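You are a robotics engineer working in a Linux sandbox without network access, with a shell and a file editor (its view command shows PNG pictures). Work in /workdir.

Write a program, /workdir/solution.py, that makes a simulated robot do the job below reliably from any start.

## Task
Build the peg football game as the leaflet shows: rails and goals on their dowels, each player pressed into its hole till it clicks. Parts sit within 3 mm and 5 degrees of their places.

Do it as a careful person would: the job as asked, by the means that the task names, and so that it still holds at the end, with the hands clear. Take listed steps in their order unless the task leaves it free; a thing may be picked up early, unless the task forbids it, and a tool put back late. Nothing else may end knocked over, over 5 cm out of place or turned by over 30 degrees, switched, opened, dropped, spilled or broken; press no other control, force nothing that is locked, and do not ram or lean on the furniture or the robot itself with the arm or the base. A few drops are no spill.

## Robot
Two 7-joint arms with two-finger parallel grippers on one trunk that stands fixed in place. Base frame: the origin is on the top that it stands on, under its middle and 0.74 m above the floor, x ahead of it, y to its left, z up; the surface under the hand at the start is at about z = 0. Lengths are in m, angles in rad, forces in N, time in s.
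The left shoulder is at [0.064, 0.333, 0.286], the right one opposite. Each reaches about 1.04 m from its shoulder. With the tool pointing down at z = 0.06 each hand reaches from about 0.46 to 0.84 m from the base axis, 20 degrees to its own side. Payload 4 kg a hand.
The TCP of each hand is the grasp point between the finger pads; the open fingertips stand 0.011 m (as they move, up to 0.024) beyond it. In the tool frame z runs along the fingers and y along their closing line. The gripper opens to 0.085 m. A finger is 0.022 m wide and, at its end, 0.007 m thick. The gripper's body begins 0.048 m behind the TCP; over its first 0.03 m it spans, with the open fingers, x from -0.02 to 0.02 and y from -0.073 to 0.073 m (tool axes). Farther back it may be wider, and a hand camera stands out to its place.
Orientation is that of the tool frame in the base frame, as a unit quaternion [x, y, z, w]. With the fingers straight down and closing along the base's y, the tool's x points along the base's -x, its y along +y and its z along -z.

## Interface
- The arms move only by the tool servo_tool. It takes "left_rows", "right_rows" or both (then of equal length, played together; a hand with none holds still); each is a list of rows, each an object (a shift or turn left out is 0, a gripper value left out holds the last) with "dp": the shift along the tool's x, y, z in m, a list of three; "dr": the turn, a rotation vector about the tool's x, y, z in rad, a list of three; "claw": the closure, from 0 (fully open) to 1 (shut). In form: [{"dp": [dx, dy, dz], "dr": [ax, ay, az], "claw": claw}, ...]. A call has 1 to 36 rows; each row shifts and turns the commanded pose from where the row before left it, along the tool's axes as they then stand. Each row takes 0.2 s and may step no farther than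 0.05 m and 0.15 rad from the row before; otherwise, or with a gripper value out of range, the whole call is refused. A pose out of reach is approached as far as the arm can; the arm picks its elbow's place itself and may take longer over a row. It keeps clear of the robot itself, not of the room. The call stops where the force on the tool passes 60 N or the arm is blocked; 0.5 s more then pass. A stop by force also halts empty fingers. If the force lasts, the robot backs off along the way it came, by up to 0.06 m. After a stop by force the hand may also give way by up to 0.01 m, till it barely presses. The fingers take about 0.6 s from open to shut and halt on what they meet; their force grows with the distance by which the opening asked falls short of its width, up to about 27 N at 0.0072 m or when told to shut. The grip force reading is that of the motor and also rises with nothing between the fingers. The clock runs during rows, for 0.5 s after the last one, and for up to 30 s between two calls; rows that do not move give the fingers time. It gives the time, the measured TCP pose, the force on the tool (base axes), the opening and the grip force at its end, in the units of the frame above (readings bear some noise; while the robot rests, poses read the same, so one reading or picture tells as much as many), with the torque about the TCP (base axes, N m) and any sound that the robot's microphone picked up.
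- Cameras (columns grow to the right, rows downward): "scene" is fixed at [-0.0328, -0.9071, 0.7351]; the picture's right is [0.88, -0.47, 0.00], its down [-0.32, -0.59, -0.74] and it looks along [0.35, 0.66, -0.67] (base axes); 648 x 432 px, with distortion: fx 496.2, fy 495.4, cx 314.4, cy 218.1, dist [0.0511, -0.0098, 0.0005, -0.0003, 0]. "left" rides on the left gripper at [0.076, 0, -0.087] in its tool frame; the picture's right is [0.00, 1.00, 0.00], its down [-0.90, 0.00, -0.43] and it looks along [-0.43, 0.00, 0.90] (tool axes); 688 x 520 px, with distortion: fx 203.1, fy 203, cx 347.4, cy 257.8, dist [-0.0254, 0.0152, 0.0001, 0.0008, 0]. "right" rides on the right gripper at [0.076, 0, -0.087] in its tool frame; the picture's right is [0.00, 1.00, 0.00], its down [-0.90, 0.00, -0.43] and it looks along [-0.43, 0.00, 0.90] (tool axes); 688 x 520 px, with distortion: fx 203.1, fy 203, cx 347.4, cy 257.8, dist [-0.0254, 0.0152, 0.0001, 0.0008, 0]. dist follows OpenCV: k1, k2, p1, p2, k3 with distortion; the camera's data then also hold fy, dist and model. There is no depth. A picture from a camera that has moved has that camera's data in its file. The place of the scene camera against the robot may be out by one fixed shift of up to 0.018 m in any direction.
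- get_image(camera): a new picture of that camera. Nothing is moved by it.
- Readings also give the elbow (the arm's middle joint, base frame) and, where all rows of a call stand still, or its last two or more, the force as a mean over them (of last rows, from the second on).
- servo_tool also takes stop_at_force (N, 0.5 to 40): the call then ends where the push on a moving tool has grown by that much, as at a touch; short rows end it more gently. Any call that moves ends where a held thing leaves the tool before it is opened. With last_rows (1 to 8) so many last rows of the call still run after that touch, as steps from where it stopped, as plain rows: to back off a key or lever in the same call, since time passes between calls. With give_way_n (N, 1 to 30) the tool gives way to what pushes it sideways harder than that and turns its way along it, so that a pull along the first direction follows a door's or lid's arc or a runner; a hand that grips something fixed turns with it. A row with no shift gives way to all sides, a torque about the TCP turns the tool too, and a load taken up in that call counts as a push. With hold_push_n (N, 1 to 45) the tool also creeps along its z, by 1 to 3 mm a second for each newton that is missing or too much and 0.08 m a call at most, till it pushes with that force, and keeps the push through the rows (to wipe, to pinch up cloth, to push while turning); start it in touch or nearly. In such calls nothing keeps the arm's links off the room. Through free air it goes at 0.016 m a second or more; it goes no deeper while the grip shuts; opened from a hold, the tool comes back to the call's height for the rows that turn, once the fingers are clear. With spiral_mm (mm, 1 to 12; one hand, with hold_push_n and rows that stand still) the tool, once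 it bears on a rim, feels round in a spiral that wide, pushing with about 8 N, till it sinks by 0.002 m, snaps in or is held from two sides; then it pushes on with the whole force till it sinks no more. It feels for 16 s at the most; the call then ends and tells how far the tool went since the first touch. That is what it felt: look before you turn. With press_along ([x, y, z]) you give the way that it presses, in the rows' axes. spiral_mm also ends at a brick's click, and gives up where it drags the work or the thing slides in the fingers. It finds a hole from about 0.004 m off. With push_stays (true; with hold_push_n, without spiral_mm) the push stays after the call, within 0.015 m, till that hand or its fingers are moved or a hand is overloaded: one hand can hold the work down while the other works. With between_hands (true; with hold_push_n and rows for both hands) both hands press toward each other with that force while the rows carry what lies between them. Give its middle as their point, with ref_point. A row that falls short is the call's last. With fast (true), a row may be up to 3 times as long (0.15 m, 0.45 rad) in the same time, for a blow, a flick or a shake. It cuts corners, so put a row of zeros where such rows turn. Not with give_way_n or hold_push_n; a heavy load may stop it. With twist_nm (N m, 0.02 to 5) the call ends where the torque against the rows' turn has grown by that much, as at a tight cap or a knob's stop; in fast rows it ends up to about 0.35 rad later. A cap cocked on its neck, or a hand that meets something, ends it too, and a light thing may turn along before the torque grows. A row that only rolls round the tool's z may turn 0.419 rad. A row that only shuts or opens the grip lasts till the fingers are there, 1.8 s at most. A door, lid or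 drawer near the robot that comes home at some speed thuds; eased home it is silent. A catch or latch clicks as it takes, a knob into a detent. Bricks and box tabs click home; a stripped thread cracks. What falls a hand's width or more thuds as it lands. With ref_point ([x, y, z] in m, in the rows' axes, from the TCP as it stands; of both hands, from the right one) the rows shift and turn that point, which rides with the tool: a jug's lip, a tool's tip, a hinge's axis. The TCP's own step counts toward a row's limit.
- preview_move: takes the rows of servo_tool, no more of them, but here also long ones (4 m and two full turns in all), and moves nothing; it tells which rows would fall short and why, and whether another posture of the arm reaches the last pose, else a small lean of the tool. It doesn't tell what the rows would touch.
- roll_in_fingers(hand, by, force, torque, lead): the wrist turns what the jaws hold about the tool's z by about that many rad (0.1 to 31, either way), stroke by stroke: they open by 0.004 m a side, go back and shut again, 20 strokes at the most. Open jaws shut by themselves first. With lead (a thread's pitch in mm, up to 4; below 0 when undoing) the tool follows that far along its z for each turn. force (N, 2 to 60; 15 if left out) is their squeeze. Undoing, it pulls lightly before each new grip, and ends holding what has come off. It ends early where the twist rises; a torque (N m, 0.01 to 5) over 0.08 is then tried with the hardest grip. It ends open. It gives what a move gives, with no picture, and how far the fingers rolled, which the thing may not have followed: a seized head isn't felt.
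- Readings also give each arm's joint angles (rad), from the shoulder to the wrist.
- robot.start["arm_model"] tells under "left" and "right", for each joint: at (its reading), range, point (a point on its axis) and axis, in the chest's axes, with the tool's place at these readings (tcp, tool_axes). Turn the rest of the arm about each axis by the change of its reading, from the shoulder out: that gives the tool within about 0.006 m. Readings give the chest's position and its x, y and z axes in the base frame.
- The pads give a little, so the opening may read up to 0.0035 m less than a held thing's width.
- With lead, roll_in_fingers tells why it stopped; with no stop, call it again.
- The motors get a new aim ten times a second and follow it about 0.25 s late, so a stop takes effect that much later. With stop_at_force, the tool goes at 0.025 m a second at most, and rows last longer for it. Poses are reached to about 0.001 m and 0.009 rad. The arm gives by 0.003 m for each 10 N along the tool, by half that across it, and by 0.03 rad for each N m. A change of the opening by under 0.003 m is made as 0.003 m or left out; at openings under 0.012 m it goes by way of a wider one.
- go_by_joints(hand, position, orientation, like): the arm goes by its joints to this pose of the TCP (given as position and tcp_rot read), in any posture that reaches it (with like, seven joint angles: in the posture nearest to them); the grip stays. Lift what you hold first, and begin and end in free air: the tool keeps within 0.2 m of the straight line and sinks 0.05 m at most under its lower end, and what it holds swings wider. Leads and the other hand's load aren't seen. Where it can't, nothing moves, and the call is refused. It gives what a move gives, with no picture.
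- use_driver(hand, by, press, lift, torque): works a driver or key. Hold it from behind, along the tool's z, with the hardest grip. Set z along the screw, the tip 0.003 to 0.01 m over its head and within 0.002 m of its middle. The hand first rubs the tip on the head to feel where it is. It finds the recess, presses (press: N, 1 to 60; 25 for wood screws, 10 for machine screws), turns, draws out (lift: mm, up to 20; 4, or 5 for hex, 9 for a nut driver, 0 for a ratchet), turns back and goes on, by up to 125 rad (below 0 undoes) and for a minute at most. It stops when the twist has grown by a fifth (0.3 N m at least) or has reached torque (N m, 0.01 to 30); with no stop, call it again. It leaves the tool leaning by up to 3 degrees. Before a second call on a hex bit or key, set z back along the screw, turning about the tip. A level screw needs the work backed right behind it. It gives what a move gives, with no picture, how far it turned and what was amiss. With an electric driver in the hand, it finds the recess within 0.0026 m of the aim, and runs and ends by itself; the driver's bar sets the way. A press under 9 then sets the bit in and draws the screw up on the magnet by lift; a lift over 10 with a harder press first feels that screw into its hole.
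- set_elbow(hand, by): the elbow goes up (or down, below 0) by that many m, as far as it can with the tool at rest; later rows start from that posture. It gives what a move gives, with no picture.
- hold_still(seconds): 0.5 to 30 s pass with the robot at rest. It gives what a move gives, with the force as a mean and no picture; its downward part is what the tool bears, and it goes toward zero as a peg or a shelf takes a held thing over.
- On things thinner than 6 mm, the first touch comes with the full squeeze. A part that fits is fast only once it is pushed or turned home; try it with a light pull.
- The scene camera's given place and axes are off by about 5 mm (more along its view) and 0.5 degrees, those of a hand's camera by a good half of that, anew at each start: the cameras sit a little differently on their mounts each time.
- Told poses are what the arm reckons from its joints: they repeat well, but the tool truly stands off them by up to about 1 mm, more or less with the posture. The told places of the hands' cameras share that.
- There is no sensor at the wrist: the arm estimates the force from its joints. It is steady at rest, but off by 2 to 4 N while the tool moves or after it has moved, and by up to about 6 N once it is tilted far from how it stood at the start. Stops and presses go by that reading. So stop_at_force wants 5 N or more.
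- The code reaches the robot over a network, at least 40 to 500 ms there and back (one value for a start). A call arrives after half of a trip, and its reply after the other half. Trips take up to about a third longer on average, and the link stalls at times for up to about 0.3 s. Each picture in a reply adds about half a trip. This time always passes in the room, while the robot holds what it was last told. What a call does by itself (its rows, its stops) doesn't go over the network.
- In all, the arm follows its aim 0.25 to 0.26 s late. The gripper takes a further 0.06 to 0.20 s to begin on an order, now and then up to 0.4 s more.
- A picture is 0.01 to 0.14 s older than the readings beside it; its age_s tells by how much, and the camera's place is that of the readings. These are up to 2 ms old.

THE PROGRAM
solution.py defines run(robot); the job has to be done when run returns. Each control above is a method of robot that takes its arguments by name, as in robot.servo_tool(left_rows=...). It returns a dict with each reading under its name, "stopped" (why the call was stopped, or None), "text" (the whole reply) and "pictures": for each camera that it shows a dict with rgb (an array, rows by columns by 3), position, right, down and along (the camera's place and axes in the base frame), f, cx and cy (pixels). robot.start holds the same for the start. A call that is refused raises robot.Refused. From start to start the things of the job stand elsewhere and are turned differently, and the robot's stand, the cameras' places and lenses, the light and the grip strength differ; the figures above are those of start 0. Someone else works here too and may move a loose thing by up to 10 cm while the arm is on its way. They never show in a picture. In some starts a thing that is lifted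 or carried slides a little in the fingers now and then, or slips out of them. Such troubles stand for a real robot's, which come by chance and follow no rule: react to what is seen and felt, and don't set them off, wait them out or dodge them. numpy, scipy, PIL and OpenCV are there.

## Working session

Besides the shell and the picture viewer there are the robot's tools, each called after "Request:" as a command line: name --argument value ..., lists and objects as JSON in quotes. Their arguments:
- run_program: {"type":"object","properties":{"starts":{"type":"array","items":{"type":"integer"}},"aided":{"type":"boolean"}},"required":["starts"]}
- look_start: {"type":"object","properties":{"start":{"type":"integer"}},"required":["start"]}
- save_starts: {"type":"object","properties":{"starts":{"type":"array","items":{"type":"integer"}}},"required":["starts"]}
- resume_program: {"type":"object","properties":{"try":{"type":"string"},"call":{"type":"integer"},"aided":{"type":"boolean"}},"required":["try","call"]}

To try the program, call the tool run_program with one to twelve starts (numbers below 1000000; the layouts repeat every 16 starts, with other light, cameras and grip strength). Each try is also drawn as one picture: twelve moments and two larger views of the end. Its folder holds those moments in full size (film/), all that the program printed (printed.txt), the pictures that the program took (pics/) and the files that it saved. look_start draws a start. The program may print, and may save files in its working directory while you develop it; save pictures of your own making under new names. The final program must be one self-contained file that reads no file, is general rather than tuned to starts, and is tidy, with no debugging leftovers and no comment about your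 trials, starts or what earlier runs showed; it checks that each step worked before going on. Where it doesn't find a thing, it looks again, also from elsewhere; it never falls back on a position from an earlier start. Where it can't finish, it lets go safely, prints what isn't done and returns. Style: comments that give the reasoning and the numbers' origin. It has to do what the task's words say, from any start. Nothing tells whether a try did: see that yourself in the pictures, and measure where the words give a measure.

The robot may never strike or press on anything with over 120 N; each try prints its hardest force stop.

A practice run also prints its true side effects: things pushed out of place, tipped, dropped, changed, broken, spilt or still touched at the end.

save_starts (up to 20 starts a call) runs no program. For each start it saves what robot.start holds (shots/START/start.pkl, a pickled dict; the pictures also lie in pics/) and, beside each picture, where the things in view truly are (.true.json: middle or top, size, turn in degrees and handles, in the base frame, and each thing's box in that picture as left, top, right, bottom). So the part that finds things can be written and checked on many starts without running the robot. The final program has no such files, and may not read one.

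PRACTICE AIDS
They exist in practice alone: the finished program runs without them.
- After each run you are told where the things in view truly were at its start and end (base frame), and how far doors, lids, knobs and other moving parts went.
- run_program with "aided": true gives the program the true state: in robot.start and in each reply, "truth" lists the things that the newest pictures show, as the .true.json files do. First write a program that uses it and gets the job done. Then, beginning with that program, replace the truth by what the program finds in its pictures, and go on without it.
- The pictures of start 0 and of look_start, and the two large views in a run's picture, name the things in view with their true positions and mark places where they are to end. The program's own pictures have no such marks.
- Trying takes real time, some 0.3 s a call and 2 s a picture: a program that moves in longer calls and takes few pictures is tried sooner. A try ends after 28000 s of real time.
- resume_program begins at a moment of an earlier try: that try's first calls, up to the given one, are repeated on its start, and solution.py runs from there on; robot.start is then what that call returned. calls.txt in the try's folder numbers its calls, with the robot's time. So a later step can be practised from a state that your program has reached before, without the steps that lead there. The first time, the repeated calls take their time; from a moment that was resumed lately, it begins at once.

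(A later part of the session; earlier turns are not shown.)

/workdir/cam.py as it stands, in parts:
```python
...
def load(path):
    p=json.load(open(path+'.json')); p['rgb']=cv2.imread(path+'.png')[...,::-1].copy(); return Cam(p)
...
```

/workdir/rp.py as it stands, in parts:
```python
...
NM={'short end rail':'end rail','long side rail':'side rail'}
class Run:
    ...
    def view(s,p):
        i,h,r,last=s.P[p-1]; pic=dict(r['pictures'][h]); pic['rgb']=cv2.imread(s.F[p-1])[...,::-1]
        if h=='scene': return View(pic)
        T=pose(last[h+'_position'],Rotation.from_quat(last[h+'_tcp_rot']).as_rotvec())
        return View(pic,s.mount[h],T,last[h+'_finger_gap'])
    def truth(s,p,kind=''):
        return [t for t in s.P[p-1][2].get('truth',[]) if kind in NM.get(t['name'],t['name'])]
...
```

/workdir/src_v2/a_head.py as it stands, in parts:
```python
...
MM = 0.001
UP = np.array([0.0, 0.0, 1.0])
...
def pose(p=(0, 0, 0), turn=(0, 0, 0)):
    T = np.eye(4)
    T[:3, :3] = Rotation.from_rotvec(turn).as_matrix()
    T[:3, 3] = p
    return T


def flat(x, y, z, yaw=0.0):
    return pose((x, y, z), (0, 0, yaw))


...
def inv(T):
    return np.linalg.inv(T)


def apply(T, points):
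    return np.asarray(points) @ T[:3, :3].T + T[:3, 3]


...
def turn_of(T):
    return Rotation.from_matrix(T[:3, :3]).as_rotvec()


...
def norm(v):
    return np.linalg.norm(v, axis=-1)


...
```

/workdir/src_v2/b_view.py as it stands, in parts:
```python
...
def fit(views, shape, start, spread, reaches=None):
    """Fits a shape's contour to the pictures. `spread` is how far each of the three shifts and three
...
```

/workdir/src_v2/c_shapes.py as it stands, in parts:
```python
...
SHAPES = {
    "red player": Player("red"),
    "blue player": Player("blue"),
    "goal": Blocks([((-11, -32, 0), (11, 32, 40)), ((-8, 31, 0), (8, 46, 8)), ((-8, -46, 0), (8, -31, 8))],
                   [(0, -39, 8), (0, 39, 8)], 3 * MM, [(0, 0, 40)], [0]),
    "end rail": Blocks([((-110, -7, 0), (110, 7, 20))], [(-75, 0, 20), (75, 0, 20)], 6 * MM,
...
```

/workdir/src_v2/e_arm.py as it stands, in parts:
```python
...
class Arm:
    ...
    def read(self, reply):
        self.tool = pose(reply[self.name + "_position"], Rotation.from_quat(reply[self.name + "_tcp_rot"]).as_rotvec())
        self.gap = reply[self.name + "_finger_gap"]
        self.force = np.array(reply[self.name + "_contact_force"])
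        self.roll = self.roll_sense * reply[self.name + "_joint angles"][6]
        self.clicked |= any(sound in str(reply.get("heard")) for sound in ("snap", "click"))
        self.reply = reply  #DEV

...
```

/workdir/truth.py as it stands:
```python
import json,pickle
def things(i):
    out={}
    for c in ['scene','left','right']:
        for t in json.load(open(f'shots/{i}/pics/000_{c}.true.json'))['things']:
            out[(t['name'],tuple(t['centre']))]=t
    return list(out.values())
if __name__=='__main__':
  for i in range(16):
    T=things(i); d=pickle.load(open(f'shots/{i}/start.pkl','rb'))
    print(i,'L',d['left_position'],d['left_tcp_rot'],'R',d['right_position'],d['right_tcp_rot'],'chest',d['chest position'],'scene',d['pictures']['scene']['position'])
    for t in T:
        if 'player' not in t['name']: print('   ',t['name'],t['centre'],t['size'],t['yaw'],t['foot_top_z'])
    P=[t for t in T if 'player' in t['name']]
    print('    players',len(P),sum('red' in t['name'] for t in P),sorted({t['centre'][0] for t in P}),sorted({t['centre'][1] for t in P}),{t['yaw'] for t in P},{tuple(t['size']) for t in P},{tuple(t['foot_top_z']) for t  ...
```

```bash
cd /workdir && sed -n 1,330p src/g_job.py
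```

```text
# ------------------------------------------------------------------------------------------------
# The job
# ------------------------------------------------------------------------------------------------
def calibrate(views, boards):
    """The camera's place on its mount, from the pitch's lines in pictures of several poses; also the
    board's pose and the lines' typical miss in pixels. The spreads are those of the data sheet."""
    marks = []
    for view, board in zip(views, boards):
        points = apply(board, PITCH.points)
        good, uv, n = find_lines(view, points, PITCH.along @ board[:3, :3].T, 2 * MM)
        good &= view.sees(points) & (np.abs(dot(view.project(points) - uv, n)) < 0.9)
        marks.append((view, PITCH.points[good], uv[good], n[good]))

    def board_at(x):
        return flat(boards[0][0, 3] + x[6], boards[0][1, 3] + x[7], BOARD_TOP + x[8], yaw_of(boards[0]) + x[9])

    def misses(x):
        mount = pose(x[:3], x[3:6])
        return np.concatenate([dot(view.project(apply(board_at(x), points), view.told @ mount) - uv, n)
                               for view, points, uv, n in marks] + [x[:3] / 0.003, x[3:6] / 0.005, [x[8] / 0.0002]])

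    best = least_squares(misses, np.zeros(10), loss="soft_l1", f_scale=0.3, x_scale=1e-3)
    note("mount", best.x[:3] / MM, np.degrees(best.x[3:6]), best.x[8] / MM, np.percentile(np.abs(best.fun), [50, 90]))  #DEV
    return pose(best.x[:3], best.x[3:6]), board_at(best.x), np.percentile(np.abs(best.fun), 90)


class Part:
    """A loose part: its kind, its pose when last seen, and how often taking it has failed."""

    def __init__(self, kind, T):
        self.kind, self.shape, self.T, self.failures = kind, SHAPES[kind], T, 0


class Place:
    """A place on the board, as a pose in the board's frame."""

    def __init__(self, kind, x, y, turn):
        self.kind, self.shape, self.seat = kind, SHAPES[kind], flat(x * MM, y * MM, 0, turn)
        self.name = f"the {kind} at ({x:g}, {y:g}) mm on the board"
        self.filled = self.clicked = self.done = False
        self.seen = None                    # the part's pose in the seat's frame


class Builder:
    def __init__(self, robot):
        self.robot = robot
        self.arms = [Arm(robot, "right"), Arm(robot, "left")]
        self.arm = None                     # the one at work; the other is parked
        self.board = None
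        self.loose = []
        self.carrying = None                # the grip in which the hand holds a part
        self.places = [Place(kind, *spot) for kind, spots in STEPS for spot in spots]

    # ---- knowing where things are ----

    def room(self, but=None):
        things = [(part.shape, part.T) for part in self.loose if part is not but]
        things += [(place.shape, self.board @ place.seat) for place in self.places if place.filled and place is not but]
        balls = [np.column_stack([apply(T, shape.balls[:, :3]), shape.balls[:, 3]]) for shape, T in things]
        balls = np.concatenate(balls + [np.zeros((0, 4))])
        edge = apply(self.board, corners([(np.append(-BOARD_HALF, 0), np.append(BOARD_HALF, 0))]))[:, 0].max()
        self.farthest = max(getattr(self, "farthest", 0), edge + 0.01, balls[:, 0].max(initial=0))
        return Room(balls, self.farthest)

    def take_stock(self, view, kinds):
        """Adds the loose parts that a picture shows to those known."""
        for kind in kinds:
            shape = SHAPES[kind]
            found = find_players(view, shape, 0) if "player" in kind else find_blocks(view, kind, view.eye, 0.3, 0)
            for best in found:
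                spot = best.T[:3, 3]
                on_board = np.all(np.abs(apply(inv(self.board), spot)[:2]) < BOARD_HALF)
                known = any(part.kind == kind and norm(part.T[:3, 3] - spot) < 0.02 for part in self.loose)
                if best.share > 0.65 and norm((spot - view.eye)[:2]) < 0.8 * view.eye[2] and not on_board and not known:
                    self.loose.append(Part(kind, best.T))
                    note("found", kind, spot / MM, round(np.degrees(yaw_of(best.T))), round(best.share, 2))  #DEV

    def use(self, arm):
        if arm is not self.arm:
            for other in self.arms:
                if other is not arm:
                    other.park()
            self.arm = arm

    def sweep(self):
        """Pictures of the whole table, from three directions about each shoulder."""
        for arm in sorted(self.arms, key=lambda a: a is not self.arm):
            for azimuth in np.array([0.0, -0.75, 0.75]) * np.sign(arm.shoulder[1]):
                self.use(arm)
                spot = arm.shoulder + (0.26 * np.cos(azimuth), 0.26 * np.sin(azimuth), -0.07)
                arm.travel(hand_at(spot, azimuth), gap=FULL_GAP)
                yield arm.look()

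    def find_the_board(self, views):
        for view in views:
            board = find_board(view, BOARD_TOP)
            if board is not None:
                self.board = board
                return True
        return False

    def board_in(self, view):
        """Measures the board anew; someone may have moved it."""
        board = fit_board(view, self.board)
        if board is None:
            raise Trouble("the board is not where it was")
        self.board = board
        return board

    def calibrate(self, arm):
        """Pictures of the board from three headings tell the camera's sideways place on the hand;
        two heights and the board's known level tell the rest."""
        self.use(arm)
        views, boards = [], []
        middle = self.board[:3, 3]
        out = unit((middle - arm.shoulder) * (1, 1, 0))
        azimuth = np.arctan2(out[1], out[0])
        for turn, along, height in ((1.6, 0.03, 0.15), (0, -0.03, 0.19), (0, 0, 0.1), (-1.6, 0.03, 0.15)):
            spot = middle + along * out + height * UP
            arm.travel(arm.raised(hand_at(spot, azimuth + turn), 0), gap=FULL_GAP)
            views.append(arm.look())
            boards.append(self.board_in(views[-1]))
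        mount, board, miss = calibrate(views, boards)
        if miss > 0.8:
            raise Trouble("the board moved while it was measured")
        arm.mount, arm.calibrated, self.board = mount, True, board

    # ---- taking a part ----

    def choose(self, place):
        """The hand, part and grip that best reach both the part and the place."""
        options = []
        parts = [part for part in self.loose if part.kind == place.kind]
        rooms = [self.room(part) for part in parts]
        room = self.room()
        for arm in self.arms:
            for grip in grips_for(place.kind):
                put_cost, seat = best_turn(arm, room, place.shape, self.board @ place.seat, grip.tool, grip.opening)
                if put_cost > IMPOSSIBLE:
                    continue
                for part, others in zip(parts, rooms):
                    take_cost, T = best_turn(arm, others, part.shape, part.T, grip.tool, grip.opening)
                    cost = grip.cost + put_cost + take_cost + 0.7 * (arm is not self.arm) + 2 * part.failures
                    if take_cost < IMPOSSIBLE:
                        options.append((cost, arm, grip, part, T, seat))
        for cost, arm, grip, part, T, seat in sorted(options, key=lambda option: option[0])[:12]:
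            self.use(arm)
            if arm.can_follow([T @ grip.tool, seat @ grip.tool]):
                note("plan", place.name, arm.name, round(cost, 2), T[:3, 3] / MM, "grip", grip.tool[:3, 3] / MM, np.degrees(tilt_of(grip.tool @ DOWN)).round(), "headings", np.degrees([yaw_of(T @ grip.tool @ DOWN), yaw_of(seat @ grip.tool @ DOWN)]).round())  #DEV
                part.T = T
                return part, grip, inv(self.board) @ seat
        raise Trouble(f"no grip reaches both a {place.kind} and its place")

    def look_from_above(self, tool):
        """A picture for a working pose, best with the camera right over the work: with the picture
        from the pose itself, that gives two directions about 35 degrees apart."""
        arm, (heading, _) = self.arm, heading_and_tilt(tool)
        level = flat(tool[0, 3], tool[1, 3], CARRY_LEVEL, heading)
        shifts = ((-CAMERA_AHEAD, 0, 0), (-0.04, 0.06, 0), (-0.04, -0.06, 0), (0, 0.07, 0), (0, -0.07, 0), (0, 0, 0))
        poses = np.array([arm.raised(hand_at(apply(level, s), heading), 0) for s in shifts])
        costs = arm.strain(poses) + self.room().crowding(poses, arm.gap) + 0.1 * np.arange(len(poses))
        costs += 15 * (poses[:, 2, 3] - CARRY_LEVEL) + 3 * ramp(norm(poses[:, :2, 3] - arm.shoulder[:2]), 0.2, 0.15)
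        return poses[int(costs.argmin())]

    def confirm(self, part):
        """Looks whether a part still stands where it was seen, and measures it anew."""
        view = self.arm.look()
        best = seek_near(view, part.shape, part.T)
        note("confirm", (best.T[:3, 3] - part.T[:3, 3]) / MM, round(best.share, 2), best.count)  #DEV
        if best.share < 0.7:
            self.loose.remove(part)
            self.arm.go([self.arm.raised(self.arm.aim, 0.17)])
            self.take_stock(self.arm.look(), [part.kind])
            raise Trouble(f"the {part.kind} is not where it was")
        part.T = best.T
        return view

    def take(self, part, grip):
        """Grips a part and lifts it; returns its pose in the tool's frame. Someone may move it at
        any time, so it is looked at from above, just over its top and between the fingers."""
        arm, shape = self.arm, part.shape
        player = "player" in part.kind
        arm.travel(self.look_from_above(part.T @ grip.tool), gap=grip.opening)
        above = self.confirm(part)
        if player:
            self.take_stock(above, ["red player", "blue player"])
        arm.travel(shifted(part.T @ grip.tool, (shape.tops[0, 2] + 6 * MM) * UP), level=0)
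        view = self.confirm(part)
        if part.kind == "goal" and facing(view, part.T) is not part.T:
            part.T = part.T @ flat(0, 0, 0, np.pi)
            raise Trouble("the goal faces the other way")
        arm.settle(shifted(part.T @ grip.tool, (shape.tops[0, 2] + 6 * MM) * UP), np.zeros((1, 3)), 1.2 * MM)
        if arm.play([part.T @ grip.tool], step=0.005, stop_at_force=8):
            arm.rise(0.05)
            raise Trouble("the fingers met something")
        view = arm.look()
        best = fit([above, view], shape, part.T, (0.002, 0.002, 0.001, 0, 0, 0 if player else 0.02), (2.5, 1.5))
        close = fit([view], shape, best.T, (0.001, 0.001, 0, 0, 0, 0 if player else 0.01), (1.5,))
        note("both", (best.T[:3, 3] - part.T[:3, 3]) / MM, round(best.share, 2), round(close.share, 2), best.T[:3, 3] / MM, (close.T[:3, 3] - best.T[:3, 3]) / MM)  #DEV
        if close.share < 0.65:
            arm.rise(0.05)
            raise Trouble(f"the {part.kind} moved")
        part.T = close.T
        arm.settle(part.T @ grip.tool, np.zeros((1, 3)), 1.0 * MM)
        arm.set_gap(0)
        held = inv(arm.tool) @ part.T
        note("gripped", arm.gap / MM, arm.force, held[:3, 3] / MM)  #DEV
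        if abs(arm.gap - grip.width) > 3.5 * MM:
            arm.set_gap(grip.opening)
            arm.rise(0.05)
            raise Trouble("the fingers closed on nothing")
        self.loose.remove(part)
        self.carrying = grip
        arm.rise(0.016, step=0.005)
        # The closing fingers have centred the part and squared it to their pads.
        return pose(held[:3, 3] * (1, 0, 1), turn_of(inv(grip.tool)))

    # ---- putting it in ----

    def in_hand(self, view, shape, held):
        """The held part's pose in the tool's frame. It may have slid down the pads, and turned
        between them. One camera can hardly tell a player's slide from a shift toward the fingers'
        far side, nor see a rail's height and pitch; so small changes count as shifts, large ones
        as slides, and a rail is left to level itself on the dowels."""
        arm = self.arm
        if arm.gap < self.carrying.width - 3.5 * MM:
            raise Trouble("the part slipped out of the fingers")
        T = arm.tool @ held
        pads = inv(held) @ pose((0, 0, 0.012)) @ pose(turn=turn_of(held))
        if len(shape.turns) == 2:
            best = fit([view], shape, T, (0.2 * MM, 0.4 * MM, 3 * MM, 0, 0.03, 0.005), (2.5, 1.5))
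            change = inv(T) @ best.T
            new = T @ flat(0, change[1, 3], 0, yaw_of(change))
        else:
            poses = [T @ pads @ pose((0, 0, -slide), (0, pitch, 0)) @ inv(pads)
                     for slide in steps(-1, 14, 1) * MM for pitch in np.radians(steps(-12, 12, 3))]
            best = seek(view, shape, poses, (0.4 * MM, 0.4 * MM, 3 * MM, 0.005, 0.03, 0.005))
            if abs(best.T[2, 3] - T[2, 3]) < 1.3 * MM:
                best = fit([view], shape, shifted(best.T, (T[2, 3] - best.T[2, 3]) * UP), (MM, 0.4 * MM, 0.3 * MM, 0.005, 0.02, 0.005), (2, 1.5))
            new = best.T
        change = inv(T) @ best.T  #DEV
        note("in hand", change[:3, 3] / MM, np.degrees(turn_of(change)), round(best.share, 2), best.count, arm.gap / MM)  #DEV
        return inv(arm.tool) @ new if best.share > 0.6 else held

    def put(self, place, seat, grip, held):
        """Feels the held part onto its dowels or into its hole, pushes it down and lets go."""
        arm, shape = self.arm, place.shape
        # A side rail meets the end rails' tops before its dowels.
        entry = 20 * MM if place.kind == "side rail" else ENGAGE
        arm.travel(arm.raised(self.board @ seat @ inv(held), CARRY_LEVEL))
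        view = arm.look()
        held = self.in_hand(view, shape, held)
        arm.go([shifted(self.board_in(view) @ seat @ inv(held), (entry + 6 * MM) * UP)], step=0.025)
        along = iter(np.array([1.2, -1.2, 2.4, -2.4]) * MM)
        shift, misses = 0.0, 0
        for attempt in range(8):
            view = arm.look()
            held = self.in_hand(view, shape, held)
            home = self.board_in(view) @ seat @ flat(shift, 0, 0) @ inv(held)
            arm.settle(shifted(home, (entry + 4 * MM) * UP if attempt == 0 else (left + 5 * MM) * UP), apply(held, shape.joints))
            arm.clicked = False
            arm.push_down(entry + 8 * MM, 6, 1.5 * MM)
            left = arm.tool[2, 3] - home[2, 3]
            note("stage 1", (arm.tool[:3, 3] - home[:3, 3]) / MM, arm.force, arm.clicked, arm.reply[arm.name + "_ft_torque"])  #DEV
            if left < ENGAGE - 1.4 * MM:
                break
            further = next(along, None) if place.kind == "side rail" and left > ENGAGE + MM else None
            misses += further is None
            shift = shift if further is None else further
            if misses >= 2:
                arm.feel_for_hole()
                left = arm.tool[2, 3] - home[2, 3]
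                note("after spiral", (arm.tool[:3, 3] - home[:3, 3]) / MM)  #DEV
                if left < ENGAGE - 1.4 * MM or misses >= 4:
                    break
            arm.go([shifted(arm.aim, 5 * MM * UP)])
        else:
            note("NOT IN")  #DEV
        if "player" in place.kind:
            arm.press_straight(home, 25, -1.5 * MM)
        elif left > 1.5 * MM:
            arm.push_down(left + 6 * MM, 12)
            note("stage 2", (arm.tool[:3, 3] - home[:3, 3]) / MM, arm.force, arm.clicked)  #DEV
        place.clicked = arm.clicked
        # The arm is unloaded first, or it would spring down as the fingers open.
        arm.go([shifted(arm.aim, (arm.tool[:3, 3] - arm.aim[:3, 3]))])
        arm.set_gap(grip.opening)
        self.carrying, place.filled = None, True
        place.seen = self.standing(arm.look(), place)
        arm.rise(shape.tops[0, 2] + 6 * MM)

    def standing(self, view, place):
        """The pose, in its seat's frame, of the part that stands on a place; None if none does."""
        seat = self.board_in(view) @ place.seat
        if len(place.shape.turns) == 2:
            best = fit([view], place.shape, seat, (MM, MM, MM, 0, 0.01, 0.01), (2.5, 1.5))
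        else:
            leans = np.radians(steps(-8, 8, 2)) if "player" in place.kind else [0]
            poses = [seat @ pose((0, 0, z - ENGAGE), (a, b, 0)) @ pose(ENGAGE * UP) for z in steps(0, 10, 1) * MM for a in leans for b in leans]
            best = seek(view, place.shape, poses, (0.4 * MM, 0.4 * MM, 2 * MM, 0.04, 0.04, 0.005))
        T = inv(seat) @ best.T
        note("seat", T[:3, 3] / MM, np.degrees(turn_of(T)), round(best.share, 2), best.count)  #DEV
        return T if best.share > 0.6 else None

    def pressing_pose(self, place, spot):
        """The shut fingertips on a spot. A leaning tool touches it with the tips' low edge."""
        arm = self.arm
        options = [(heading, lean) for lean in LEANS for heading in np.radians(np.arange(0, 360, 15))]
        tools = [hand_at(spot, heading, lean) @ pose((-np.sign(lean) * (FINGER_HALF - 0.5 * MM) * (abs(lean) > 0.2), 0, -tip_reach(0)))
                 for heading, lean in options]
        extra = [8 * lean ** 2 + 0.1 * abs(wrap(heading - yaw_of(arm.tool @ DOWN))) for heading, lean in options]
        costs = pose_costs(arm, self.room(place), tools, 0) + extra
        for i in np.argsort(costs)[:60:4]:
            if costs[i] < IMPOSSIBLE and arm.can_follow([tools[i]]):
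                note("pressing pose", np.degrees(options[i]), round(costs[i], 2))  #DEV
                return tools[i]
        raise Trouble("no pose to press it")

    def press(self, place):
        """Presses a part home with the shut fingertips, which take more force than the pads' friction."""
        arm, seat = self.arm, self.board @ place.seat
        heights = []
        for top in place.shape.tops:
            home = self.pressing_pose(place, apply(seat, top))
            # A player that leans is met where its head is, and drawn upright.
            off = (apply(seat @ (np.eye(4) if place.seen is None else place.seen), top) - apply(seat, top)) * (1, 1, 0) * ("player" in place.kind)
            arm.travel(shifted(home, off + 0.014 * UP), level=0.1, gap=0)
            arm.clicked = False
```

```bash
cd /workdir && sed -n 331,800p src/g_job.py
```

```text
            if "player" in place.kind:
                arm.settle(shifted(home, off + 0.012 * UP), np.zeros((1, 3)))
                arm.push_down(0.018, 6)
                arm.press_straight(pose(np.append(arm.tool[:2, 3] - off[:2], home[2, 3])), 45, -0.003)
                place.clicked |= arm.clicked
            else:
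                arm.push_down(0.025, 15, 2 * MM)
            heights.append(arm.tool[2, 3] - home[2, 3])
            note("pressed", (arm.tool[:3, 3] - home[:3, 3]) / MM, arm.force, arm.clicked)  #DEV
            arm.go([shifted(home, 0.02 * UP)])
        return max(heights)

    def fill(self, place):
        if not place.filled:
            if not any(part.kind == place.kind for part in self.loose):
                for view in self.sweep():
                    self.take_stock(view, list(SHAPES))
                    if any(part.kind == place.kind for part in self.loose):
                        break
            part, grip, seat = self.choose(place)
            if not self.arm.calibrated:
                self.calibrate(self.arm)
            held = self.take(part, grip)
            self.put(place, seat, grip, held)
        if place.seen is None and "rail" not in place.kind:
            place.filled = False
            raise Trouble("the part does not stand on its place")
        if "player" in place.kind:
            for attempt in range(3):
                if place.clicked:
                    break
                self.press(place)
                place.seen = self.standing(self.arm.look(), place)
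                if place.seen is None:
                    break
        elif "rail" in place.kind or place.seen[2, 3] > 1.2 * MM:
            self.press(place)
        place.done = True

    def run(self):
        views = [arm.view_of(self.robot.start["pictures"][arm.name]) for arm in self.arms]
        if not self.find_the_board(views[::-1]) and not self.find_the_board(self.sweep()):
            return
        for view in views:
            self.take_stock(view, list(SHAPES))
        for place in self.places:
            for attempt in range(4):
                try:
                    self.fill(place)
                    break
                except Trouble as trouble:
                    print(f"{place.name}: {trouble}")
                    if self.carrying:
                        note("LOST OR STUCK", self.arm.gap, self.arm.tool[:3, 3], self.arm.reply.get("truth"))  #DEV
                        self.arm.go([self.arm.raised(self.arm.aim, 0.2)], gap=FULL_GAP if self.arm.gap < 0.005 else None)  #DEV
                        self.arm.look()  #DEV
                        note("TRUTH", *[(t["name"], t["centre"], t["tilt"]) for t in self.arm.reply.get("truth", []) if t["tilt"] > 10])  #DEV
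                        self.carrying = None
        for arm in self.arms:
            arm.park()


def run(robot):
    robot = Log(robot)  #DEV
    try:  #DEV
        Builder(robot).run()
    finally:  #DEV
        robot.save()  #DEV
```

```bash
cd /workdir && cat rp.py exp.py lg.py t4.py x2.py ev.py; ls keep runs runs/011* | head -80
```

```text
import glob,pickle,json,sys,re
exec(''.join(open(f).read() for f in sorted(glob.glob('src/[a-z]_*.py'))))
NM={'short end rail':'end rail','long side rail':'side rail'}
class Run:
    def __init__(s,run):
        s.d=d=(glob.glob(f'keep/{run}*')+glob.glob(f'runs/{run}*'))[0]; s.L=L=pickle.load(open(d+'/log.pkl','rb'))
        s.F=[f for f in sorted(glob.glob(d+'/pics/*.png'),key=lambda f:int(f.split('/')[-1].split('_')[0])) if not f.split('/')[-1].startswith('000_')]
        s.mounts=[(int(m[0]),pose(np.array(m[1].split(),float)*MM,np.radians(np.array(m[2].split(),float)))) for m in re.findall(r'\[(\d+) \d+s p\d+\] mount \[(.*?)\] \[(.*?)\]',open(d+'/printed.txt').read())]
        s.P=[]; last=L[0][2]; s.mount={'left':np.eye(4),'right':np.eye(4)}
        for i,(n,k,r) in enumerate(L):
            if 'right_position' in r: last=r
            if n=='get_image': s.P.append((i,k['camera'],r,last))
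            for c,M in s.mounts:
                if c==i: s.mount[s.P[-1][1]]=M
    def view(s,p):
        i,h,r,last=s.P[p-1]; pic=dict(r['pictures'][h]); pic['rgb']=cv2.imread(s.F[p-1])[...,::-1]
        if h=='scene': return View(pic)
        T=pose(last[h+'_position'],Rotation.from_quat(last[h+'_tcp_rot']).as_rotvec())
        return View(pic,s.mount[h],T,last[h+'_finger_gap'])
    def truth(s,p,kind=''):
        return [t for t in s.P[p-1][2].get('truth',[]) if kind in NM.get(t['name'],t['name'])]
def draw(view,shape,T,half=40,scale=5,reach=1.5,at=None,label=''):
    pts,al=shape.contour(apply(inv(T),view.eye)); pts,al=apply(T,pts),al@T[:3,:3].T
    c=np.round(view.project(T[:3,3]+0.015*UP) if at is None else at).astype(int)
    hx,hy=(half,half) if np.isscalar(half) else half
    im=cv2.getRectSubPix(view.rgb,(2*hx+1,2*hy+1),(float(c[0]),float(c[1]))); im=cv2.resize(np.clip(255*(im/255)**0.7,0,255).astype(np.uint8),None,fx=scale,fy=scale,interpolation=cv2.INTER_CUBIC)[...,::-1].copy()
    seen=view.sees(pts)
    if seen.any():
      good,uv,n=shape.measure(view,pts[seen],al[seen],reach); pr=view.project(pts[seen])
      for p,u,g in zip(pr,uv,good):
        ok=g and norm(p-u)<0.9
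        cv2.circle(im,tuple(np.round((p-c+(hx,hy)+0.5)*scale-0.5).astype(int).tolist()),1,(0,255,0) if ok else (255,0,255),-1)
    cv2.putText(im,label,(4,16),0,0.5,(0,255,255),1)
    return im
def sheet(ims,name='v/a.png'):
    n=max(1,min(len(ims),1400//ims[0].shape[1])); ims=list(ims)
    while len(ims)%n: ims.append(ims[0]*0)
    cv2.imwrite(name,np.vstack([np.hstack(ims[k:k+n]) for k in range(0,len(ims),n)]))
"""python3 exp.py RUN file.py : solution.py = sources + experiment(b) with the arm model of that run"""
import sys,glob,pickle,subprocess
subprocess.run(['python3','build.py'])
d=glob.glob(f'runs/{sys.argv[1]}*')[0]; L=pickle.load(open(d+'/log.pkl','rb'))
s=open('solution.py').read()+'\n'+open(sys.argv[2]).read()+f'''

def run(robot):
    robot = Log(robot)
    robot.start = dict(robot.start, arm_model={L[0][2]['arm_model']!r})
    robot.start["chest position"] = {L[0][2]['chest position']!r}
    try:
        experiment(Builder(robot))
    finally:
        robot.save()
'''
open('solution.py','w').write(s); compile(s,'s','exec')
import pickle,sys,glob,numpy as np
np.set_printoptions(suppress=True,precision=3,linewidth=220)
d=glob.glob(f'runs/{sys.argv[1]}*')[0]; L=pickle.load(open(d+'/log.pkl','rb'))
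for i in range(int(sys.argv[2]),min(int(sys.argv[3])+1,len(L))):
    n,k,r=L[i]
    h='left' if ('left_rows' in k or k.get('camera')=='left' or k.get('hand')=='left') else 'right'
    if n=='servo_tool': print(i,h[0],len(k[h+'_rows']),{a:b for a,b in k.items() if 'rows' not in a},r['time_s'],np.array(r[h+'_position']),'F',r[h+'_contact_force'],'gap',r[h+'_finger_gap'],np.array(r[h+'_joint angles']),r.get('heard') or '',(r['stopped'] or '')[:80], r['text'][:int(sys.argv[4])] if len(sys.argv)>4 else '')
    else: print(i,n,r['text'][:150].replace('\n',' ') if n!='get_image' else '')
exec(open('rp.py').read())
res=[]
for run in sorted(glob.glob('keep/011*')):
    R=Run(run[5:])
    for p in range(5,len(R.P)+1):
        gs=R.truth(p,'goal')
        if not gs: continue
        v=None
        for t in gs:
            if t['tilt']>3: continue
            i,h,r,last=R.P[p-1]
            if norm(np.array(t['centre'])-last[h+'_position'])>0.16: continue
            v=v or R.view(p)
            T=flat(*(np.array(t['centre'])-0.02*UP),np.radians(t['yaw']))
            f=fit([v],SHAPES['goal'],T,(.002,.002,.001,0,0,.02))
            if f.share<0.7: continue
            T=f.T; eye=apply(inv(T),v.eye); side=np.sign(eye[0])
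            P=lambda y,z,x=11:apply(T,np.array([(x*side,a,b) for a,b in zip(*np.broadcast_arrays(y,z))])*MM)
            zs=np.arange(8,33,3.)
            if abs(eye[0])-0.011<0.2*norm(eye) or not v.sees(np.vstack([P(30,zs),P(-30,zs)])).all(): continue
            L=np.log(v.rgb+8); S=lambda pts:v.sample(L,v.project(pts))
            post=min(np.median(norm(S(P(s*30.3,zs))-S(P(s*24,zs)))) for s in (-1,1))
            post2=np.median(np.concatenate([norm(S(P(s*30.3,zs))-S(P(s*20,zs))) for s in (-1,1)]))
            ys=np.arange(-20,21,4.)
            foot=np.median(norm(S(P(ys,4))-S(P(ys,0,14))))
            top=np.median(S(P(ys,40,0)),0); mid=np.median(S(P(ys,15)),0)
            res.append((side,post,post2,foot,norm(top-mid),norm((top-mid)-np.mean(top-mid)),(abs(eye[0])-0.011)/norm(eye),norm(eye),t['centre'][2],int(run[-2:]),p))
res=np.array(res); np.save('v/fac.npy',res)
for s in (1,-1):
    r=res[res[:,0]==s]; print('back' if s>0 else 'mouth',len(r))
    for q in (0,5,50,95,100): print(q,np.percentile(r[:,1:6],q,axis=0))
    k=r[:,2]-r[:,3]; print(r[np.argsort(-s*k)[:6]])
def experiment(b):
    r=b.robot; R,Lf=b.arms
    def T(): return r.items[-1][2].get('truth') or last[0]
    last=[r.start['truth']]
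    things=list(r.start['truth'])
    shift = [t for t in things if 'board' in t['name']][0]['centre'][1]>-0.05
    def now(t,p):
        c=[x for x in T() if x['name']==t['name']]
        return min(c,key=lambda x:norm(np.array(x['centre'])-p)) if c else None
    order=[t for t in things if t['name']=='red player'][:4]+[t for t in things if 'goal' in t['name']]+[t for t in things if 'rail' in t['name']]
    pos=[np.array(t['centre']) for t in order]
    n=0
    for rep in range(3):
        for j,t0 in enumerate(order):
            t=now(t0,pos[j])
            if t is None or t['tilt']>5 or norm(np.array(t['centre'])-pos[j])>0.12: continue
            p=pos[j]=np.array(t['centre']); a=R if p[1]<(0.0 if shift else 0.05) else Lf
            b.use(a)
            player='player' in t['name']; goal='goal' in t['name']
            z=t['foot_top_z'][0]+(0.010+0.0268 if player else 0.0313 if goal else 0.0268)
            yaw=-0.6 if player else wrap(2*np.radians(t['yaw']))/2
            tool=hand_at((p[0],p[1],z),yaw)
            if player and a.strain(tool[None])[0]>3: continue
            op=0.08 if goal else 0.03
            try:
                a.travel(shifted(tool,0.04*UP),gap=op); a.go([tool],step=0.01); a.set_gap(0)
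                if a.gap<0.01: a.set_gap(op); a.rise(0.06); continue
                tool=a.aim; n+=1
                h0=apply(inv(a.tool),now(t,p)['centre']); lost=False
                far=shifted(tool,(0,0.22*(1 if a is R else -1)*(1 if p[1]<0 or a is Lf else -1),0.1))
                for k,(g,st) in enumerate(((shifted(tool,0.016*UP),0.005),(shifted(tool,0.05*UP),0.02),(shifted(tool,0.1*UP),0.03),(far,0.04),(shifted(tool,0.1*UP),0.04),(shifted(tool,0.025*UP),0.03))):
                    s=a.play([g],step=st)
                    x=now(t,apply(a.tool,h0)); h=apply(inv(a.tool),x['centre'])
                    if s or a.gap<0.008:
                        a.play([]); x=now(t,a.tool[:3,3]*(1,1,0))
                        note('DROP lift',n,t['name'],'leg',k,a.tool[:3,3]/MM,'from',p/MM,'to',np.array(x['centre'])/MM,x['yaw'],x['tilt'],a.reply.get('heard')); lost=True; pos[j]=np.array(x['centre']); break
                    if norm(h-h0)>0.0017: note('SLIDE lift',n,t['name'],'leg',k,(h-h0)/MM,x['tilt']); tool=tool@pose(h0-h); h0=h
                if not lost: a.play([shifted(tool,-0.001*UP)],step=0.005,stop_at_force=6)
                a.set_gap(op); a.rise(0.06)
            except Trouble as e:
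                note('trouble',e); a.set_gap(op); a.rise(0.06)
    note('lifts',n)
"""things that moved while not in the shut hand; and the held things' slides"""
import pickle,sys,glob
exec(open('src/a_head.py').read())
np.set_printoptions(suppress=True,precision=0,linewidth=200)
for d in sorted(sum([glob.glob(f'runs/{a}*') for a in sys.argv[1:]],[])):
    L=pickle.load(open(d+'/log.pkl','rb')); print('==',d)
    prev=None; held={}
    for i,(n,k,r) in enumerate(L):
        t=r.get('truth')
        if not t or 'right_position' not in r: continue
        hands=[np.array(r[h+'_position']) for h in ('left','right')]
        if prev:
          for a in t:
            c=np.array(a['centre'])
            same=[b for b in prev if b['name']==a['name']]
            if not same: continue
            b=min(same,key=lambda b:norm(np.array(b['centre'])-c))
            dd=norm(np.array(b['centre'])-c); dy=abs(wrap(np.radians(a['yaw']-b['yaw'])))
            near=min(norm(c-h) for h in hands)
            cnt=sum(x['name']==a['name'] for x in t)==len(same)
            if cnt and (dd>0.0025 or dy>0.04 and 'player' not in a['name'] or abs(a['tilt']-b['tilt'])>6) and (near>(0.1 if 'rail' in a['name'] else 0.045) or 'board' in a['name']) and a['name']!='blue player':
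                print(' ',i,n,round(r['time_s']),a['name'],np.array(b['centre'])*1000,b['yaw'],b['tilt'],'->',c*1000,a['yaw'],a['tilt'],'hand',min(hands,key=lambda h:norm(c-h))*1000,(r.get('stopped') or '')[:70])
        prev=t
keep:
011_start18
011_start19
011_start21
011_start23
011_start25
011_start27
011_start28
011_start30

runs:
002_start0
003_start0
004_start0
005_start0
006_start0
007_start0
008_start0
009_start0
010_start17
010_start26
011_start18
011_start19
011_start21
011_start23
011_start25
011_start27
011_start28
011_start30
012_start19
013_start18
014_start0
014_start18
014_start23
014_start25
014_start32
014_start33
014_start34
014_start35
014_start36
014_start37
014_start38
014_start39

runs/011_start18:
calls.txt
film
film.png
log.pkl
pics
printed.txt
solution.py

runs/011_start19:
calls.txt
film
film.png
log.pkl
pics
printed.txt
solution.py

runs/011_start21:
calls.txt
film
film.png
log.pkl
pics
printed.txt
solution.py

runs/011_start23:
calls.txt
film
film.png
log.pkl
pics
printed.txt
solution.py
```

View /workdir/start0/pics/000_scene.png

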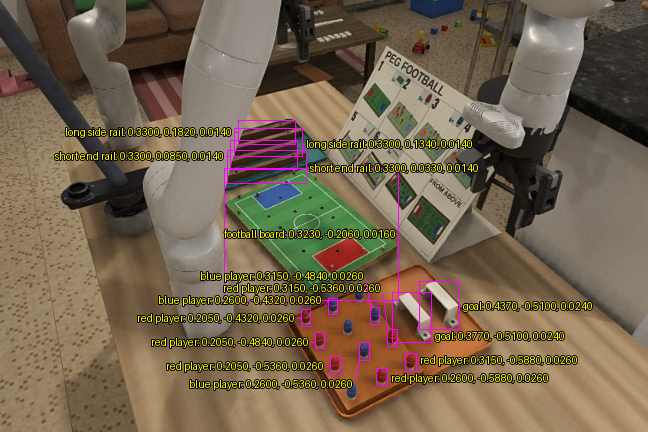

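```bash
cd /workdir && ls keep/011_start21 keep/011_start21/pics | head -30; cat keep/011_start21/printed.txt | tail -90
```

```text
keep/011_start21:
log.pkl
pics
printed.txt

keep/011_start21/pics:
000_left.json
000_left.png
000_right.json
000_right.png
000_scene.json
000_scene.png
007_right.json
007_right.png
009_right.json
009_right.png
012_right.json
012_right.png
014_right.json
014_right.png
017_right.json
017_right.png
019_right.json
019_right.png
023_right.json
023_right.png
028_right.json
028_right.png
030_right.json
030_right.png
[360 384s p80] both [0.49 0.04 0.98] 0.97 0.95 [ 437.39 -497.91    4.96] [-0.08  0.02 -0.  ]
[361 386s p80] settled 1 0.21
[362 388s p80] gripped 64.0 [ 2.1 -0.8  4.3] [ 3.59 -0.15 32.96]
[365 395s p81] in hand [-1.03  0.21  0.02] [-0.11 -0.04  0.08] 0.94 80 64.0
[367 396s p82] in hand [ 0.41 -0.27  0.01] [-0.02 -0.31 -0.01] 0.93 76 64.0
[371 399s p82] settled 4 0.44
[372 402s p82] stage 1 [ 0.96  0.51 -0.41] [ 1.9 -2.1 -0.1] False [0.41, 0.26, 0.23]
[375 404s p83] seat [ 0.14 -0.36  0.13] [ 0.09 -0.39  0.04] 0.84 108
[377 406s p83] plan the goal at (137.5, 0) mm on the board right 0.59 [ 377.42 -500.27    4.01] grip [-1.68  0.   34.16] 22.0 headings [-0.  4.]
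[379 411s p84] confirm [-0.14  3.05  0.  ] 0.97 114
[381 413s p85] confirm [-0.28 -0.25  0.  ] 0.97 137
[381 413s p85] facing 0.22593102 0.04945918 -1.0
the goal at (137.5, 0) mm on the board: the goal faces the other way
[382 413s p85] plan the goal at (137.5, 0) mm on the board right 2.72 [ 377.   -497.47    4.01] grip [-0.95  0.   33.56] 15.0 headings [179.   4.]
[384 419s p86] confirm [-0.22  0.82  0.  ] 0.98 114
[386 420s p87] confirm [ 0.32 -0.22  0.  ] 0.97 135
[386 420s p87] facing 0.8567131 0.2134217 -1.0
[387 421s p87] settled 1 0.45
[389 424s p88] both [-0.35  0.25  0.4 ] 0.97 0.96 [ 376.75 -496.63    4.41] [-0.04  0.01  0.  ]
[390 424s p88] settled 1 0.66
[391 426s p88] gripped 64.0 [ 1.2 -3.   2.2] [ 7.77  0.06 33.11]
[394 434s p89] in hand [0.24 0.48 0.11] [-0.02  0.82  0.01] 0.93 96 64.0
[396 435s p90] in hand [-0.52 -0.31 -0.05] [ 0.04  0.37 -0.06] 0.96 87 64.0
[400 438s p90] settled 4 0.18
[401 442s p90] stage 1 [-0.37  0.   -0.01] [ 2.3 -1.9  0.6] False [0.33, 0.44, -0.12]
[404 443s p91] seat [-0.04  0.21 -0.24] [-0.02  0.73 -0.  ] 0.85 116
[406 444s p91] plan the end rail at (-158, 0) mm on the board right 1.19 [319.13  28.67   3.93] grip [-59.88   0.    28.11] 8.0 headings [-2. 94.]
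[408 447s p92] confirm [1.22 1.67 0.  ] 1.0 69
[410 449s p93] confirm [-0.4  -0.19  0.  ] 1.0 78
[410 449s p93] settled 0 0.31
[412 451s p94] both [0.33 0.08 0.64] 1.0 1.0 [320.28  30.22   4.58] [-0.01 -0.01  0.  ]
[412 451s p94] settled 0 0.63
[413 452s p94] gripped 14.1 [ 3.5 -2.2  1.2] [63.87  0.41 19.59]
[416 457s p95] in hand [-0.   -0.89 -0.28] [ 0.    0.45 -0.06] 0.9 55 14.1
[418 458s p96] in hand [0.01 0.34 0.73] [-0.   -0.26 -0.08] 0.61 38 14.1
[419 459s p96] settled 1 0.53
[420 462s p96] stage 1 [ 0.79 -0.32 -0.76] [-0.3 -2.6  3.5] False [0.79, 0.23, 0.25]
[423 464s p97] seat [-0.22  0.44 -0.12] [-0.    0.09  0.21] 0.78 56
[425 465s p97] pressing pose [90.  0.] 0.05
[427 470s p97] pressed [-0.99 -0.53 -0.34] [ 1.9 -1.1  2.5] False
[429 471s p97] pressing pose [90.  0.] 0.07
[431 476s p97] pressed [ 0.94  0.49 -0.24] [ 1.5 -0.4  2.2] False
[433 476s p97] plan the end rail at (158, 0) mm on the board right 1.29 [320.73  81.53   3.62] grip [64.12  0.   28.11] 8.0 headings [-2. 94.]
[435 480s p98] confirm [1.87 0.85 0.  ] 0.98 114
[437 482s p99] confirm [-0.97  0.31  0.  ] 1.0 77
[437 482s p99] settled 0 0.55
[439 484s p100] both [ 0.77 -0.21  1.12] 1.0 1.0 [322.4   82.48   4.74] [-0.04  0.19  0.  ]
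[440 485s p100] settled 1 0.43
[441 486s p100] gripped 14.1 [ 1.2 -1.6  0.1] [-59.91  -0.13  36.75]
[444 491s p101] in hand [-0.01 -0.28  0.84] [ 0.   -0.16 -0.2 ] 0.82 40 14.1
[446 492s p102] in hand [-0.   -0.02  1.05] [ 0.   -0.21  0.06] 0.84 41 14.1
[449 494s p102] settled 3 0.54
[450 498s p102] stage 1 [ 0.15  0.   -1.61] [ 2.5 -2.8  0.9] False [0.54, 0.27, -0.02]
[453 499s p103] seat [-0.21  0.08 -0.01] [-0.   -0.11  0.07] 0.84 51
[455 500s p103] pressing pose [90.  8.] 0.16
[457 504s p103] pressed [-0.09 -1.03  1.16] [ 0.6 -2.5  2. ] False
[459 505s p103] pressing pose [75. 30.] 2.24
[461 510s p103] pressed [ 0.01  0.82 -0.56] [ 2.6 -2.9  3.9] False
[463 510s p103] plan the side rail at (0, -103) mm on the board right 0.07 [322.14 129.97   4.02] grip [ 0.   0.  26.8] 0.0 headings [-2.  4.]
[465 514s p104] confirm [0.51 1.25 0.  ] 0.95 99
[467 516s p105] confirm [ 1.65 -0.2   0.  ] 1.0 86
[468 517s p105] settled 1 0.44
[470 519s p106] both [-0.52  0.22  1.06] 0.95 1.0 [323.78 131.24   5.08] [0.09 0.1  0.  ]
[471 520s p106] settled 1 0.73
[472 521s p106] gripped 14.1 [ 0.6 -0.7  1.3] [-0.87  0.33 26.22]
[475 524s p107] in hand [ 0.01 -0.63 -0.32] [ 0.   -0.3  -0.25] 0.83 50 14.1
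[477 525s p108] in hand [-0.03 -0.03  0.63] [ 0.   -1.21  0.04] 0.77 46 14.1
[482 529s p108] settled 4 1.03
[483 534s p108] stage 1 [ 0.43 -0.14 -0.13] [ 2.  -2.9  2.6] False [0.31, 0.27, 0.19]
[486 535s p109] seat [-0.08  0.29  0.24] [-0.    0.02  0.14] 0.76 53
[488 536s p109] pressing pose [0. 0.] 0.03
[490 541s p109] pressed [0.01 0.45 0.02] [ 0.7 -0.5  3.4] False
[492 542s p109] pressing pose [0. 0.] 0.05
[494 547s p109] pressed [-0.83 -0.42 -0.08] [ 0.1 -1.2  3.7] False
[496 548s p109] plan the side rail at (0, 103) mm on the board right 0.12 [323.75 177.82   4.3 ] grip [ 2.12  0.   28.11] 8.0 headings [-2.  4.]
[498 550s p110] confirm [0.56 1.1  0.  ] 0.95 99
[500 552s p111] confirm [1.36 0.59 0.  ] 0.99 87
[500 552s p111] settled 0 1.05
[502 554s p112] both [-0.51 -0.44  0.77] 0.94 0.91 [325.16 179.06   5.08] [0.05 0.14 0.  ]
[502 554s p112] settled 0 0.97
[503 555s p112] gripped 14.1 [ 1.4 -3.4  1.5] [ 0.75  0.15 27.47]
[506 561s p113] in hand [ 0.   -0.26 -0.44] [ 0.   -0.23 -0.09] 0.79 44 14.1
[508 562s p114] in hand [ 0.03 -0.05  0.15] [0.   0.16 0.06] 0.82 46 14.1
[513 567s p114] settled 4 1.12
[514 571s p114] stage 1 [0.55 0.07 0.13] [ 1.6 -1.   2.3] False [0.25, 0.16, 0.21]
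[517 573s p115] seat [-0.32 -0.05  0.73] [-0.    0.28 -0.13] 0.79 55
[519 574s p115] pressing pose [0. 0.] 0.01
[521 579s p115] pressed [-0.21  0.07  0.09] [ 1.8 -1.9  1.3] False
[523 580s p115] pressing pose [15. 22.] 1.28
[525 585s p115] pressed [-0.19 -0.91 -0.28] [ 3.9 -1.2  3.1] False
```

View /workdir/runs/011_start21/film.png

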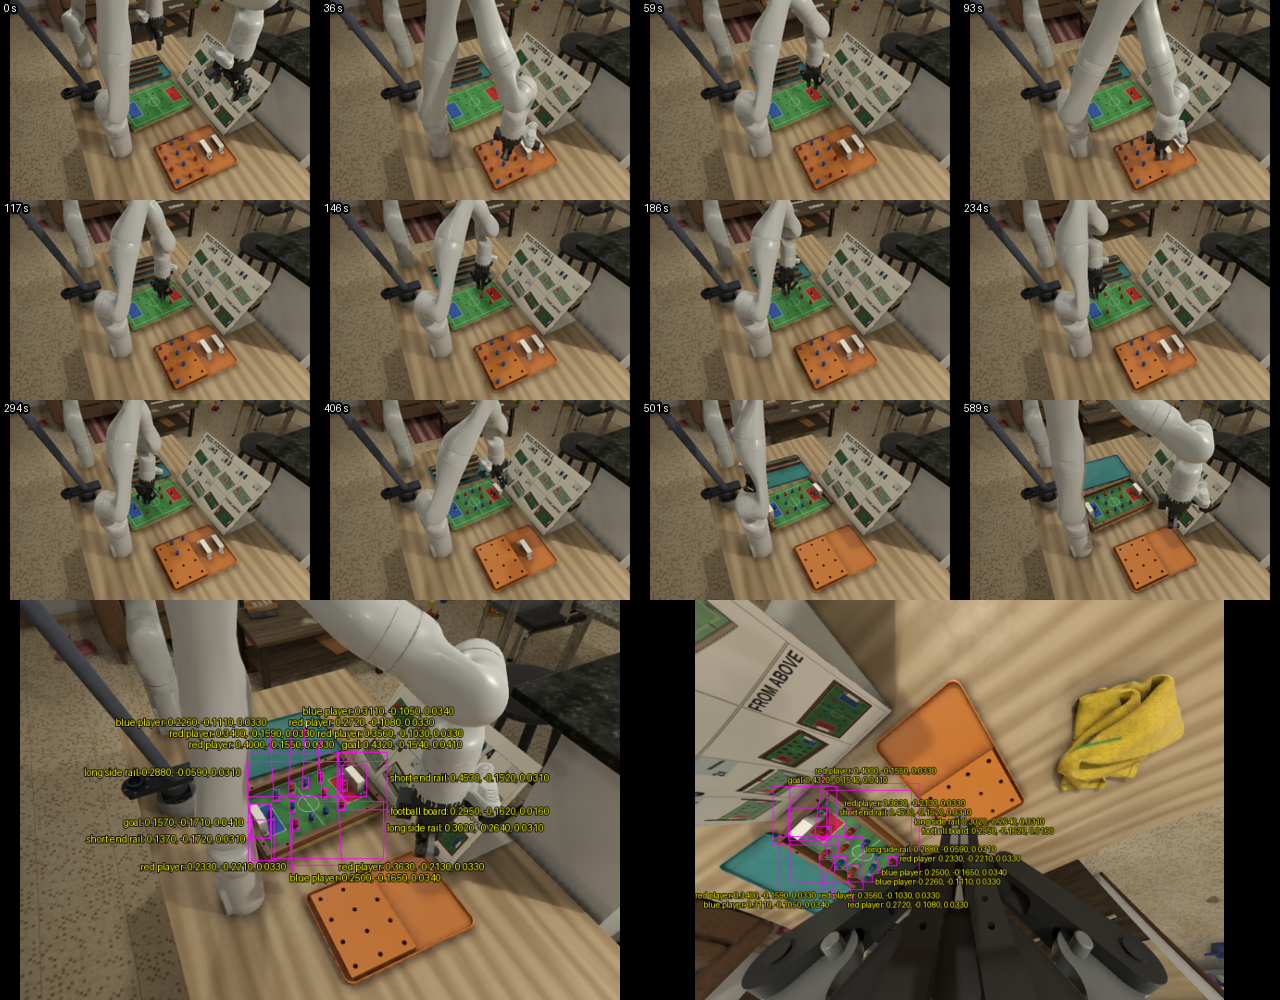

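```bash
cd /workdir && cat > t5.py <<'E'
exec(open('rp.py').read())
res=[]
for run in sorted(glob.glob('keep/011*')):
    R=Run(run[5:])
    for p in range(70,len(R.P)+1):
        i,h,r,last=R.P[p-1]
        if abs(last[h+'_finger_gap']-0.014)>0.0008: continue
        tp=np.array(last[h+'_position'])
        rs=[t for t in R.truth(p,'rail') if norm(np.array(t['centre'])-tp)<0.09 and t['centre'][2]>0.035]
        if not rs: continue
        t=min(rs,key=lambda t:abs(t['centre'][2]+0.017-tp[2])); v=R.view(p); sh=SHAPES[NM[t['name']]]
        T=flat(*(np.array(t['centre'])-0.01*UP),np.radians(t['yaw']))
        if t['tilt']>1.0: 
            continue
        row=[]
        f0=fit([v],sh,T,(.001,.001,0,0,0,.02))
        for dz,dp in ((0,0),(0.005,0),(0,0.06),(0.012,0)):
            f=fit([v],sh,f0.T@pose((0,0,dz),(0,dp,0)),(0.3*MM,0.4*MM,5*MM,0,0.06,0.005),(3.5,2.5,1.5)); c=inv(f0.T)@f.T
            g=apply(inv(f0.T),tp)*(1,0,0)
            row+=[(apply(c,g)-g)[2]/MM,np.degrees(turn_of(c)[1]),f.share]
        res.append(row)
res=np.array(res); print(len(res))
for q in (0,5,50,95,100): print(q,np.percentile(res,q,axis=0))
E
time python3 t5.py; python3 - <<'E'
import json,glob
t=json.load(open(glob.glob('/workdir/shots/0/**/*scene*.true.json',recursive=True)[0]))
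print(json.dumps(t)[:1500])
E
cat t_plan.py
```

```text
53
0 [-2.04 -3.28  0.63 -0.69 -3.29  0.45 -6.4  -2.46  0.23  2.01 -1.65  0.3 ]
5 [-1.18 -2.55  0.68  0.3  -1.69  0.5  -6.08 -1.65  0.42  2.62 -0.83  0.31]
50 [ 0.14 -0.27  0.86  1.37  0.33  0.8   0.71  0.54  0.75  6.94  1.14  0.65]
95 [ 1.43  0.49  0.95  5.24  2.28  0.91  5.36  6.01  0.92 12.59  2.63  0.85]
100 [ 2.39  0.74  0.98  6.67  2.53  0.97  5.91  6.34  0.93 15.21  3.78  0.93]
{"time_s": 0.0, "things": [{"name": "football board", "centre": [0.323, -0.206, 0.016], "size": [0.33, 0.22, 0.032], "yaw": 98.0, "tilt": 0, "foot_top_z": [0.0, 0.032], "box": [224, 168, 398, 300]}, {"name": "long side rail", "centre": [0.33, 0.182, 0.014], "size": [0.301, 0.014, 0.02], "yaw": 0.0, "tilt": 0, "foot_top_z": [0.004, 0.024], "box": [238, 120, 295, 144]}, {"name": "short end rail", "centre": [0.33, 0.085, 0.014], "size": [0.22, 0.014, 0.02], "yaw": 0.0, "tilt": 0, "foot_top_z": [0.004, 0.024], "box": [230, 140, 297, 169]}, {"name": "goal", "centre": [0.377, -0.51, 0.024], "size": [0.022, 0.092, 0.04], "yaw": 0.0, "tilt": 0, "foot_top_z": [0.004, 0.044], "box": [392, 292, 431, 342]}, {"name": "long side rail", "centre": [0.33, 0.134, 0.014], "size": [0.301, 0.014, 0.02], "yaw": 0.0, "tilt": 0, "foot_top_z": [0.004, 0.024], "box": [234, 128, 302, 156]}, {"name": "short end rail", "centre": [0.33, 0.033, 0.014], "size": [0.22, 0.014, 0.02], "yaw": 0.0, "tilt": 0, "foot_top_z": [0.004, 0.024], "box": [227, 150, 306, 183]}, {"name": "goal", "centre": [0.437, -0.51, 0.024], "size": [0.022, 0.092, 0.04], "yaw": 0.0, "tilt": 0, "foot_top_z": [0.004, 0.044], "box": [419, 281, 459, 329]}, {"name": "red player", "centre": [0.315, -0.588, 0.026], "size": [0.015, 0.015, 0.043], "yaw": -90.0, "tilt": 0, "foot_top_z": [0.005, 0.047], "box":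 [405, 353, 416, 371]}, {"name": "red player", "centre": [0.26, -0.588, 0.026], "size": [0.015, 0.015, 0.043], "yaw": -90.0, "tilt": 0, "foo
import pickle,sys,time
exec(open('solution.py').read())
from truth import things
NM={'short end rail':'end rail','long side rail':'side rail'}
class R:
    def preview_move(s,**k): return {'text':'ok'}
for i in map(int,sys.argv[1:]):
    R.start=pickle.load(open(f'shots/{i}/start.pkl','rb')); b=Builder(R()); TT=things(i)
    b.use=lambda arm:setattr(b,'arm',arm)
    for t in TT:
        if 'board' in t['name']: b.board=flat(*t['centre'][:2],0.022,np.radians(t['yaw']))
    for a in b.arms: b.take_stock(a.view_of(R.start['pictures'][a.name]),['red player','blue player']) if a.name=='right' else None
    for t in TT:
        k=NM.get(t['name'],t['name'])
        if 'board' not in k and 'player' not in k: b.loose.append(Part(k,flat(*t['centre'][:2],0.004,np.radians(t['yaw']))))
    print('=====',i,len(b.loose)); t0=time.time()
    for p in b.places:
        try:
            part,grip,seat=b.choose(p); b.loose.remove(part)
        except Trouble as e: print(e)
        p.filled=True
    print(time.time()-t0,b.farthest)
real	0m5.400s
user	0m4.519s
sys	0m0.375s
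```

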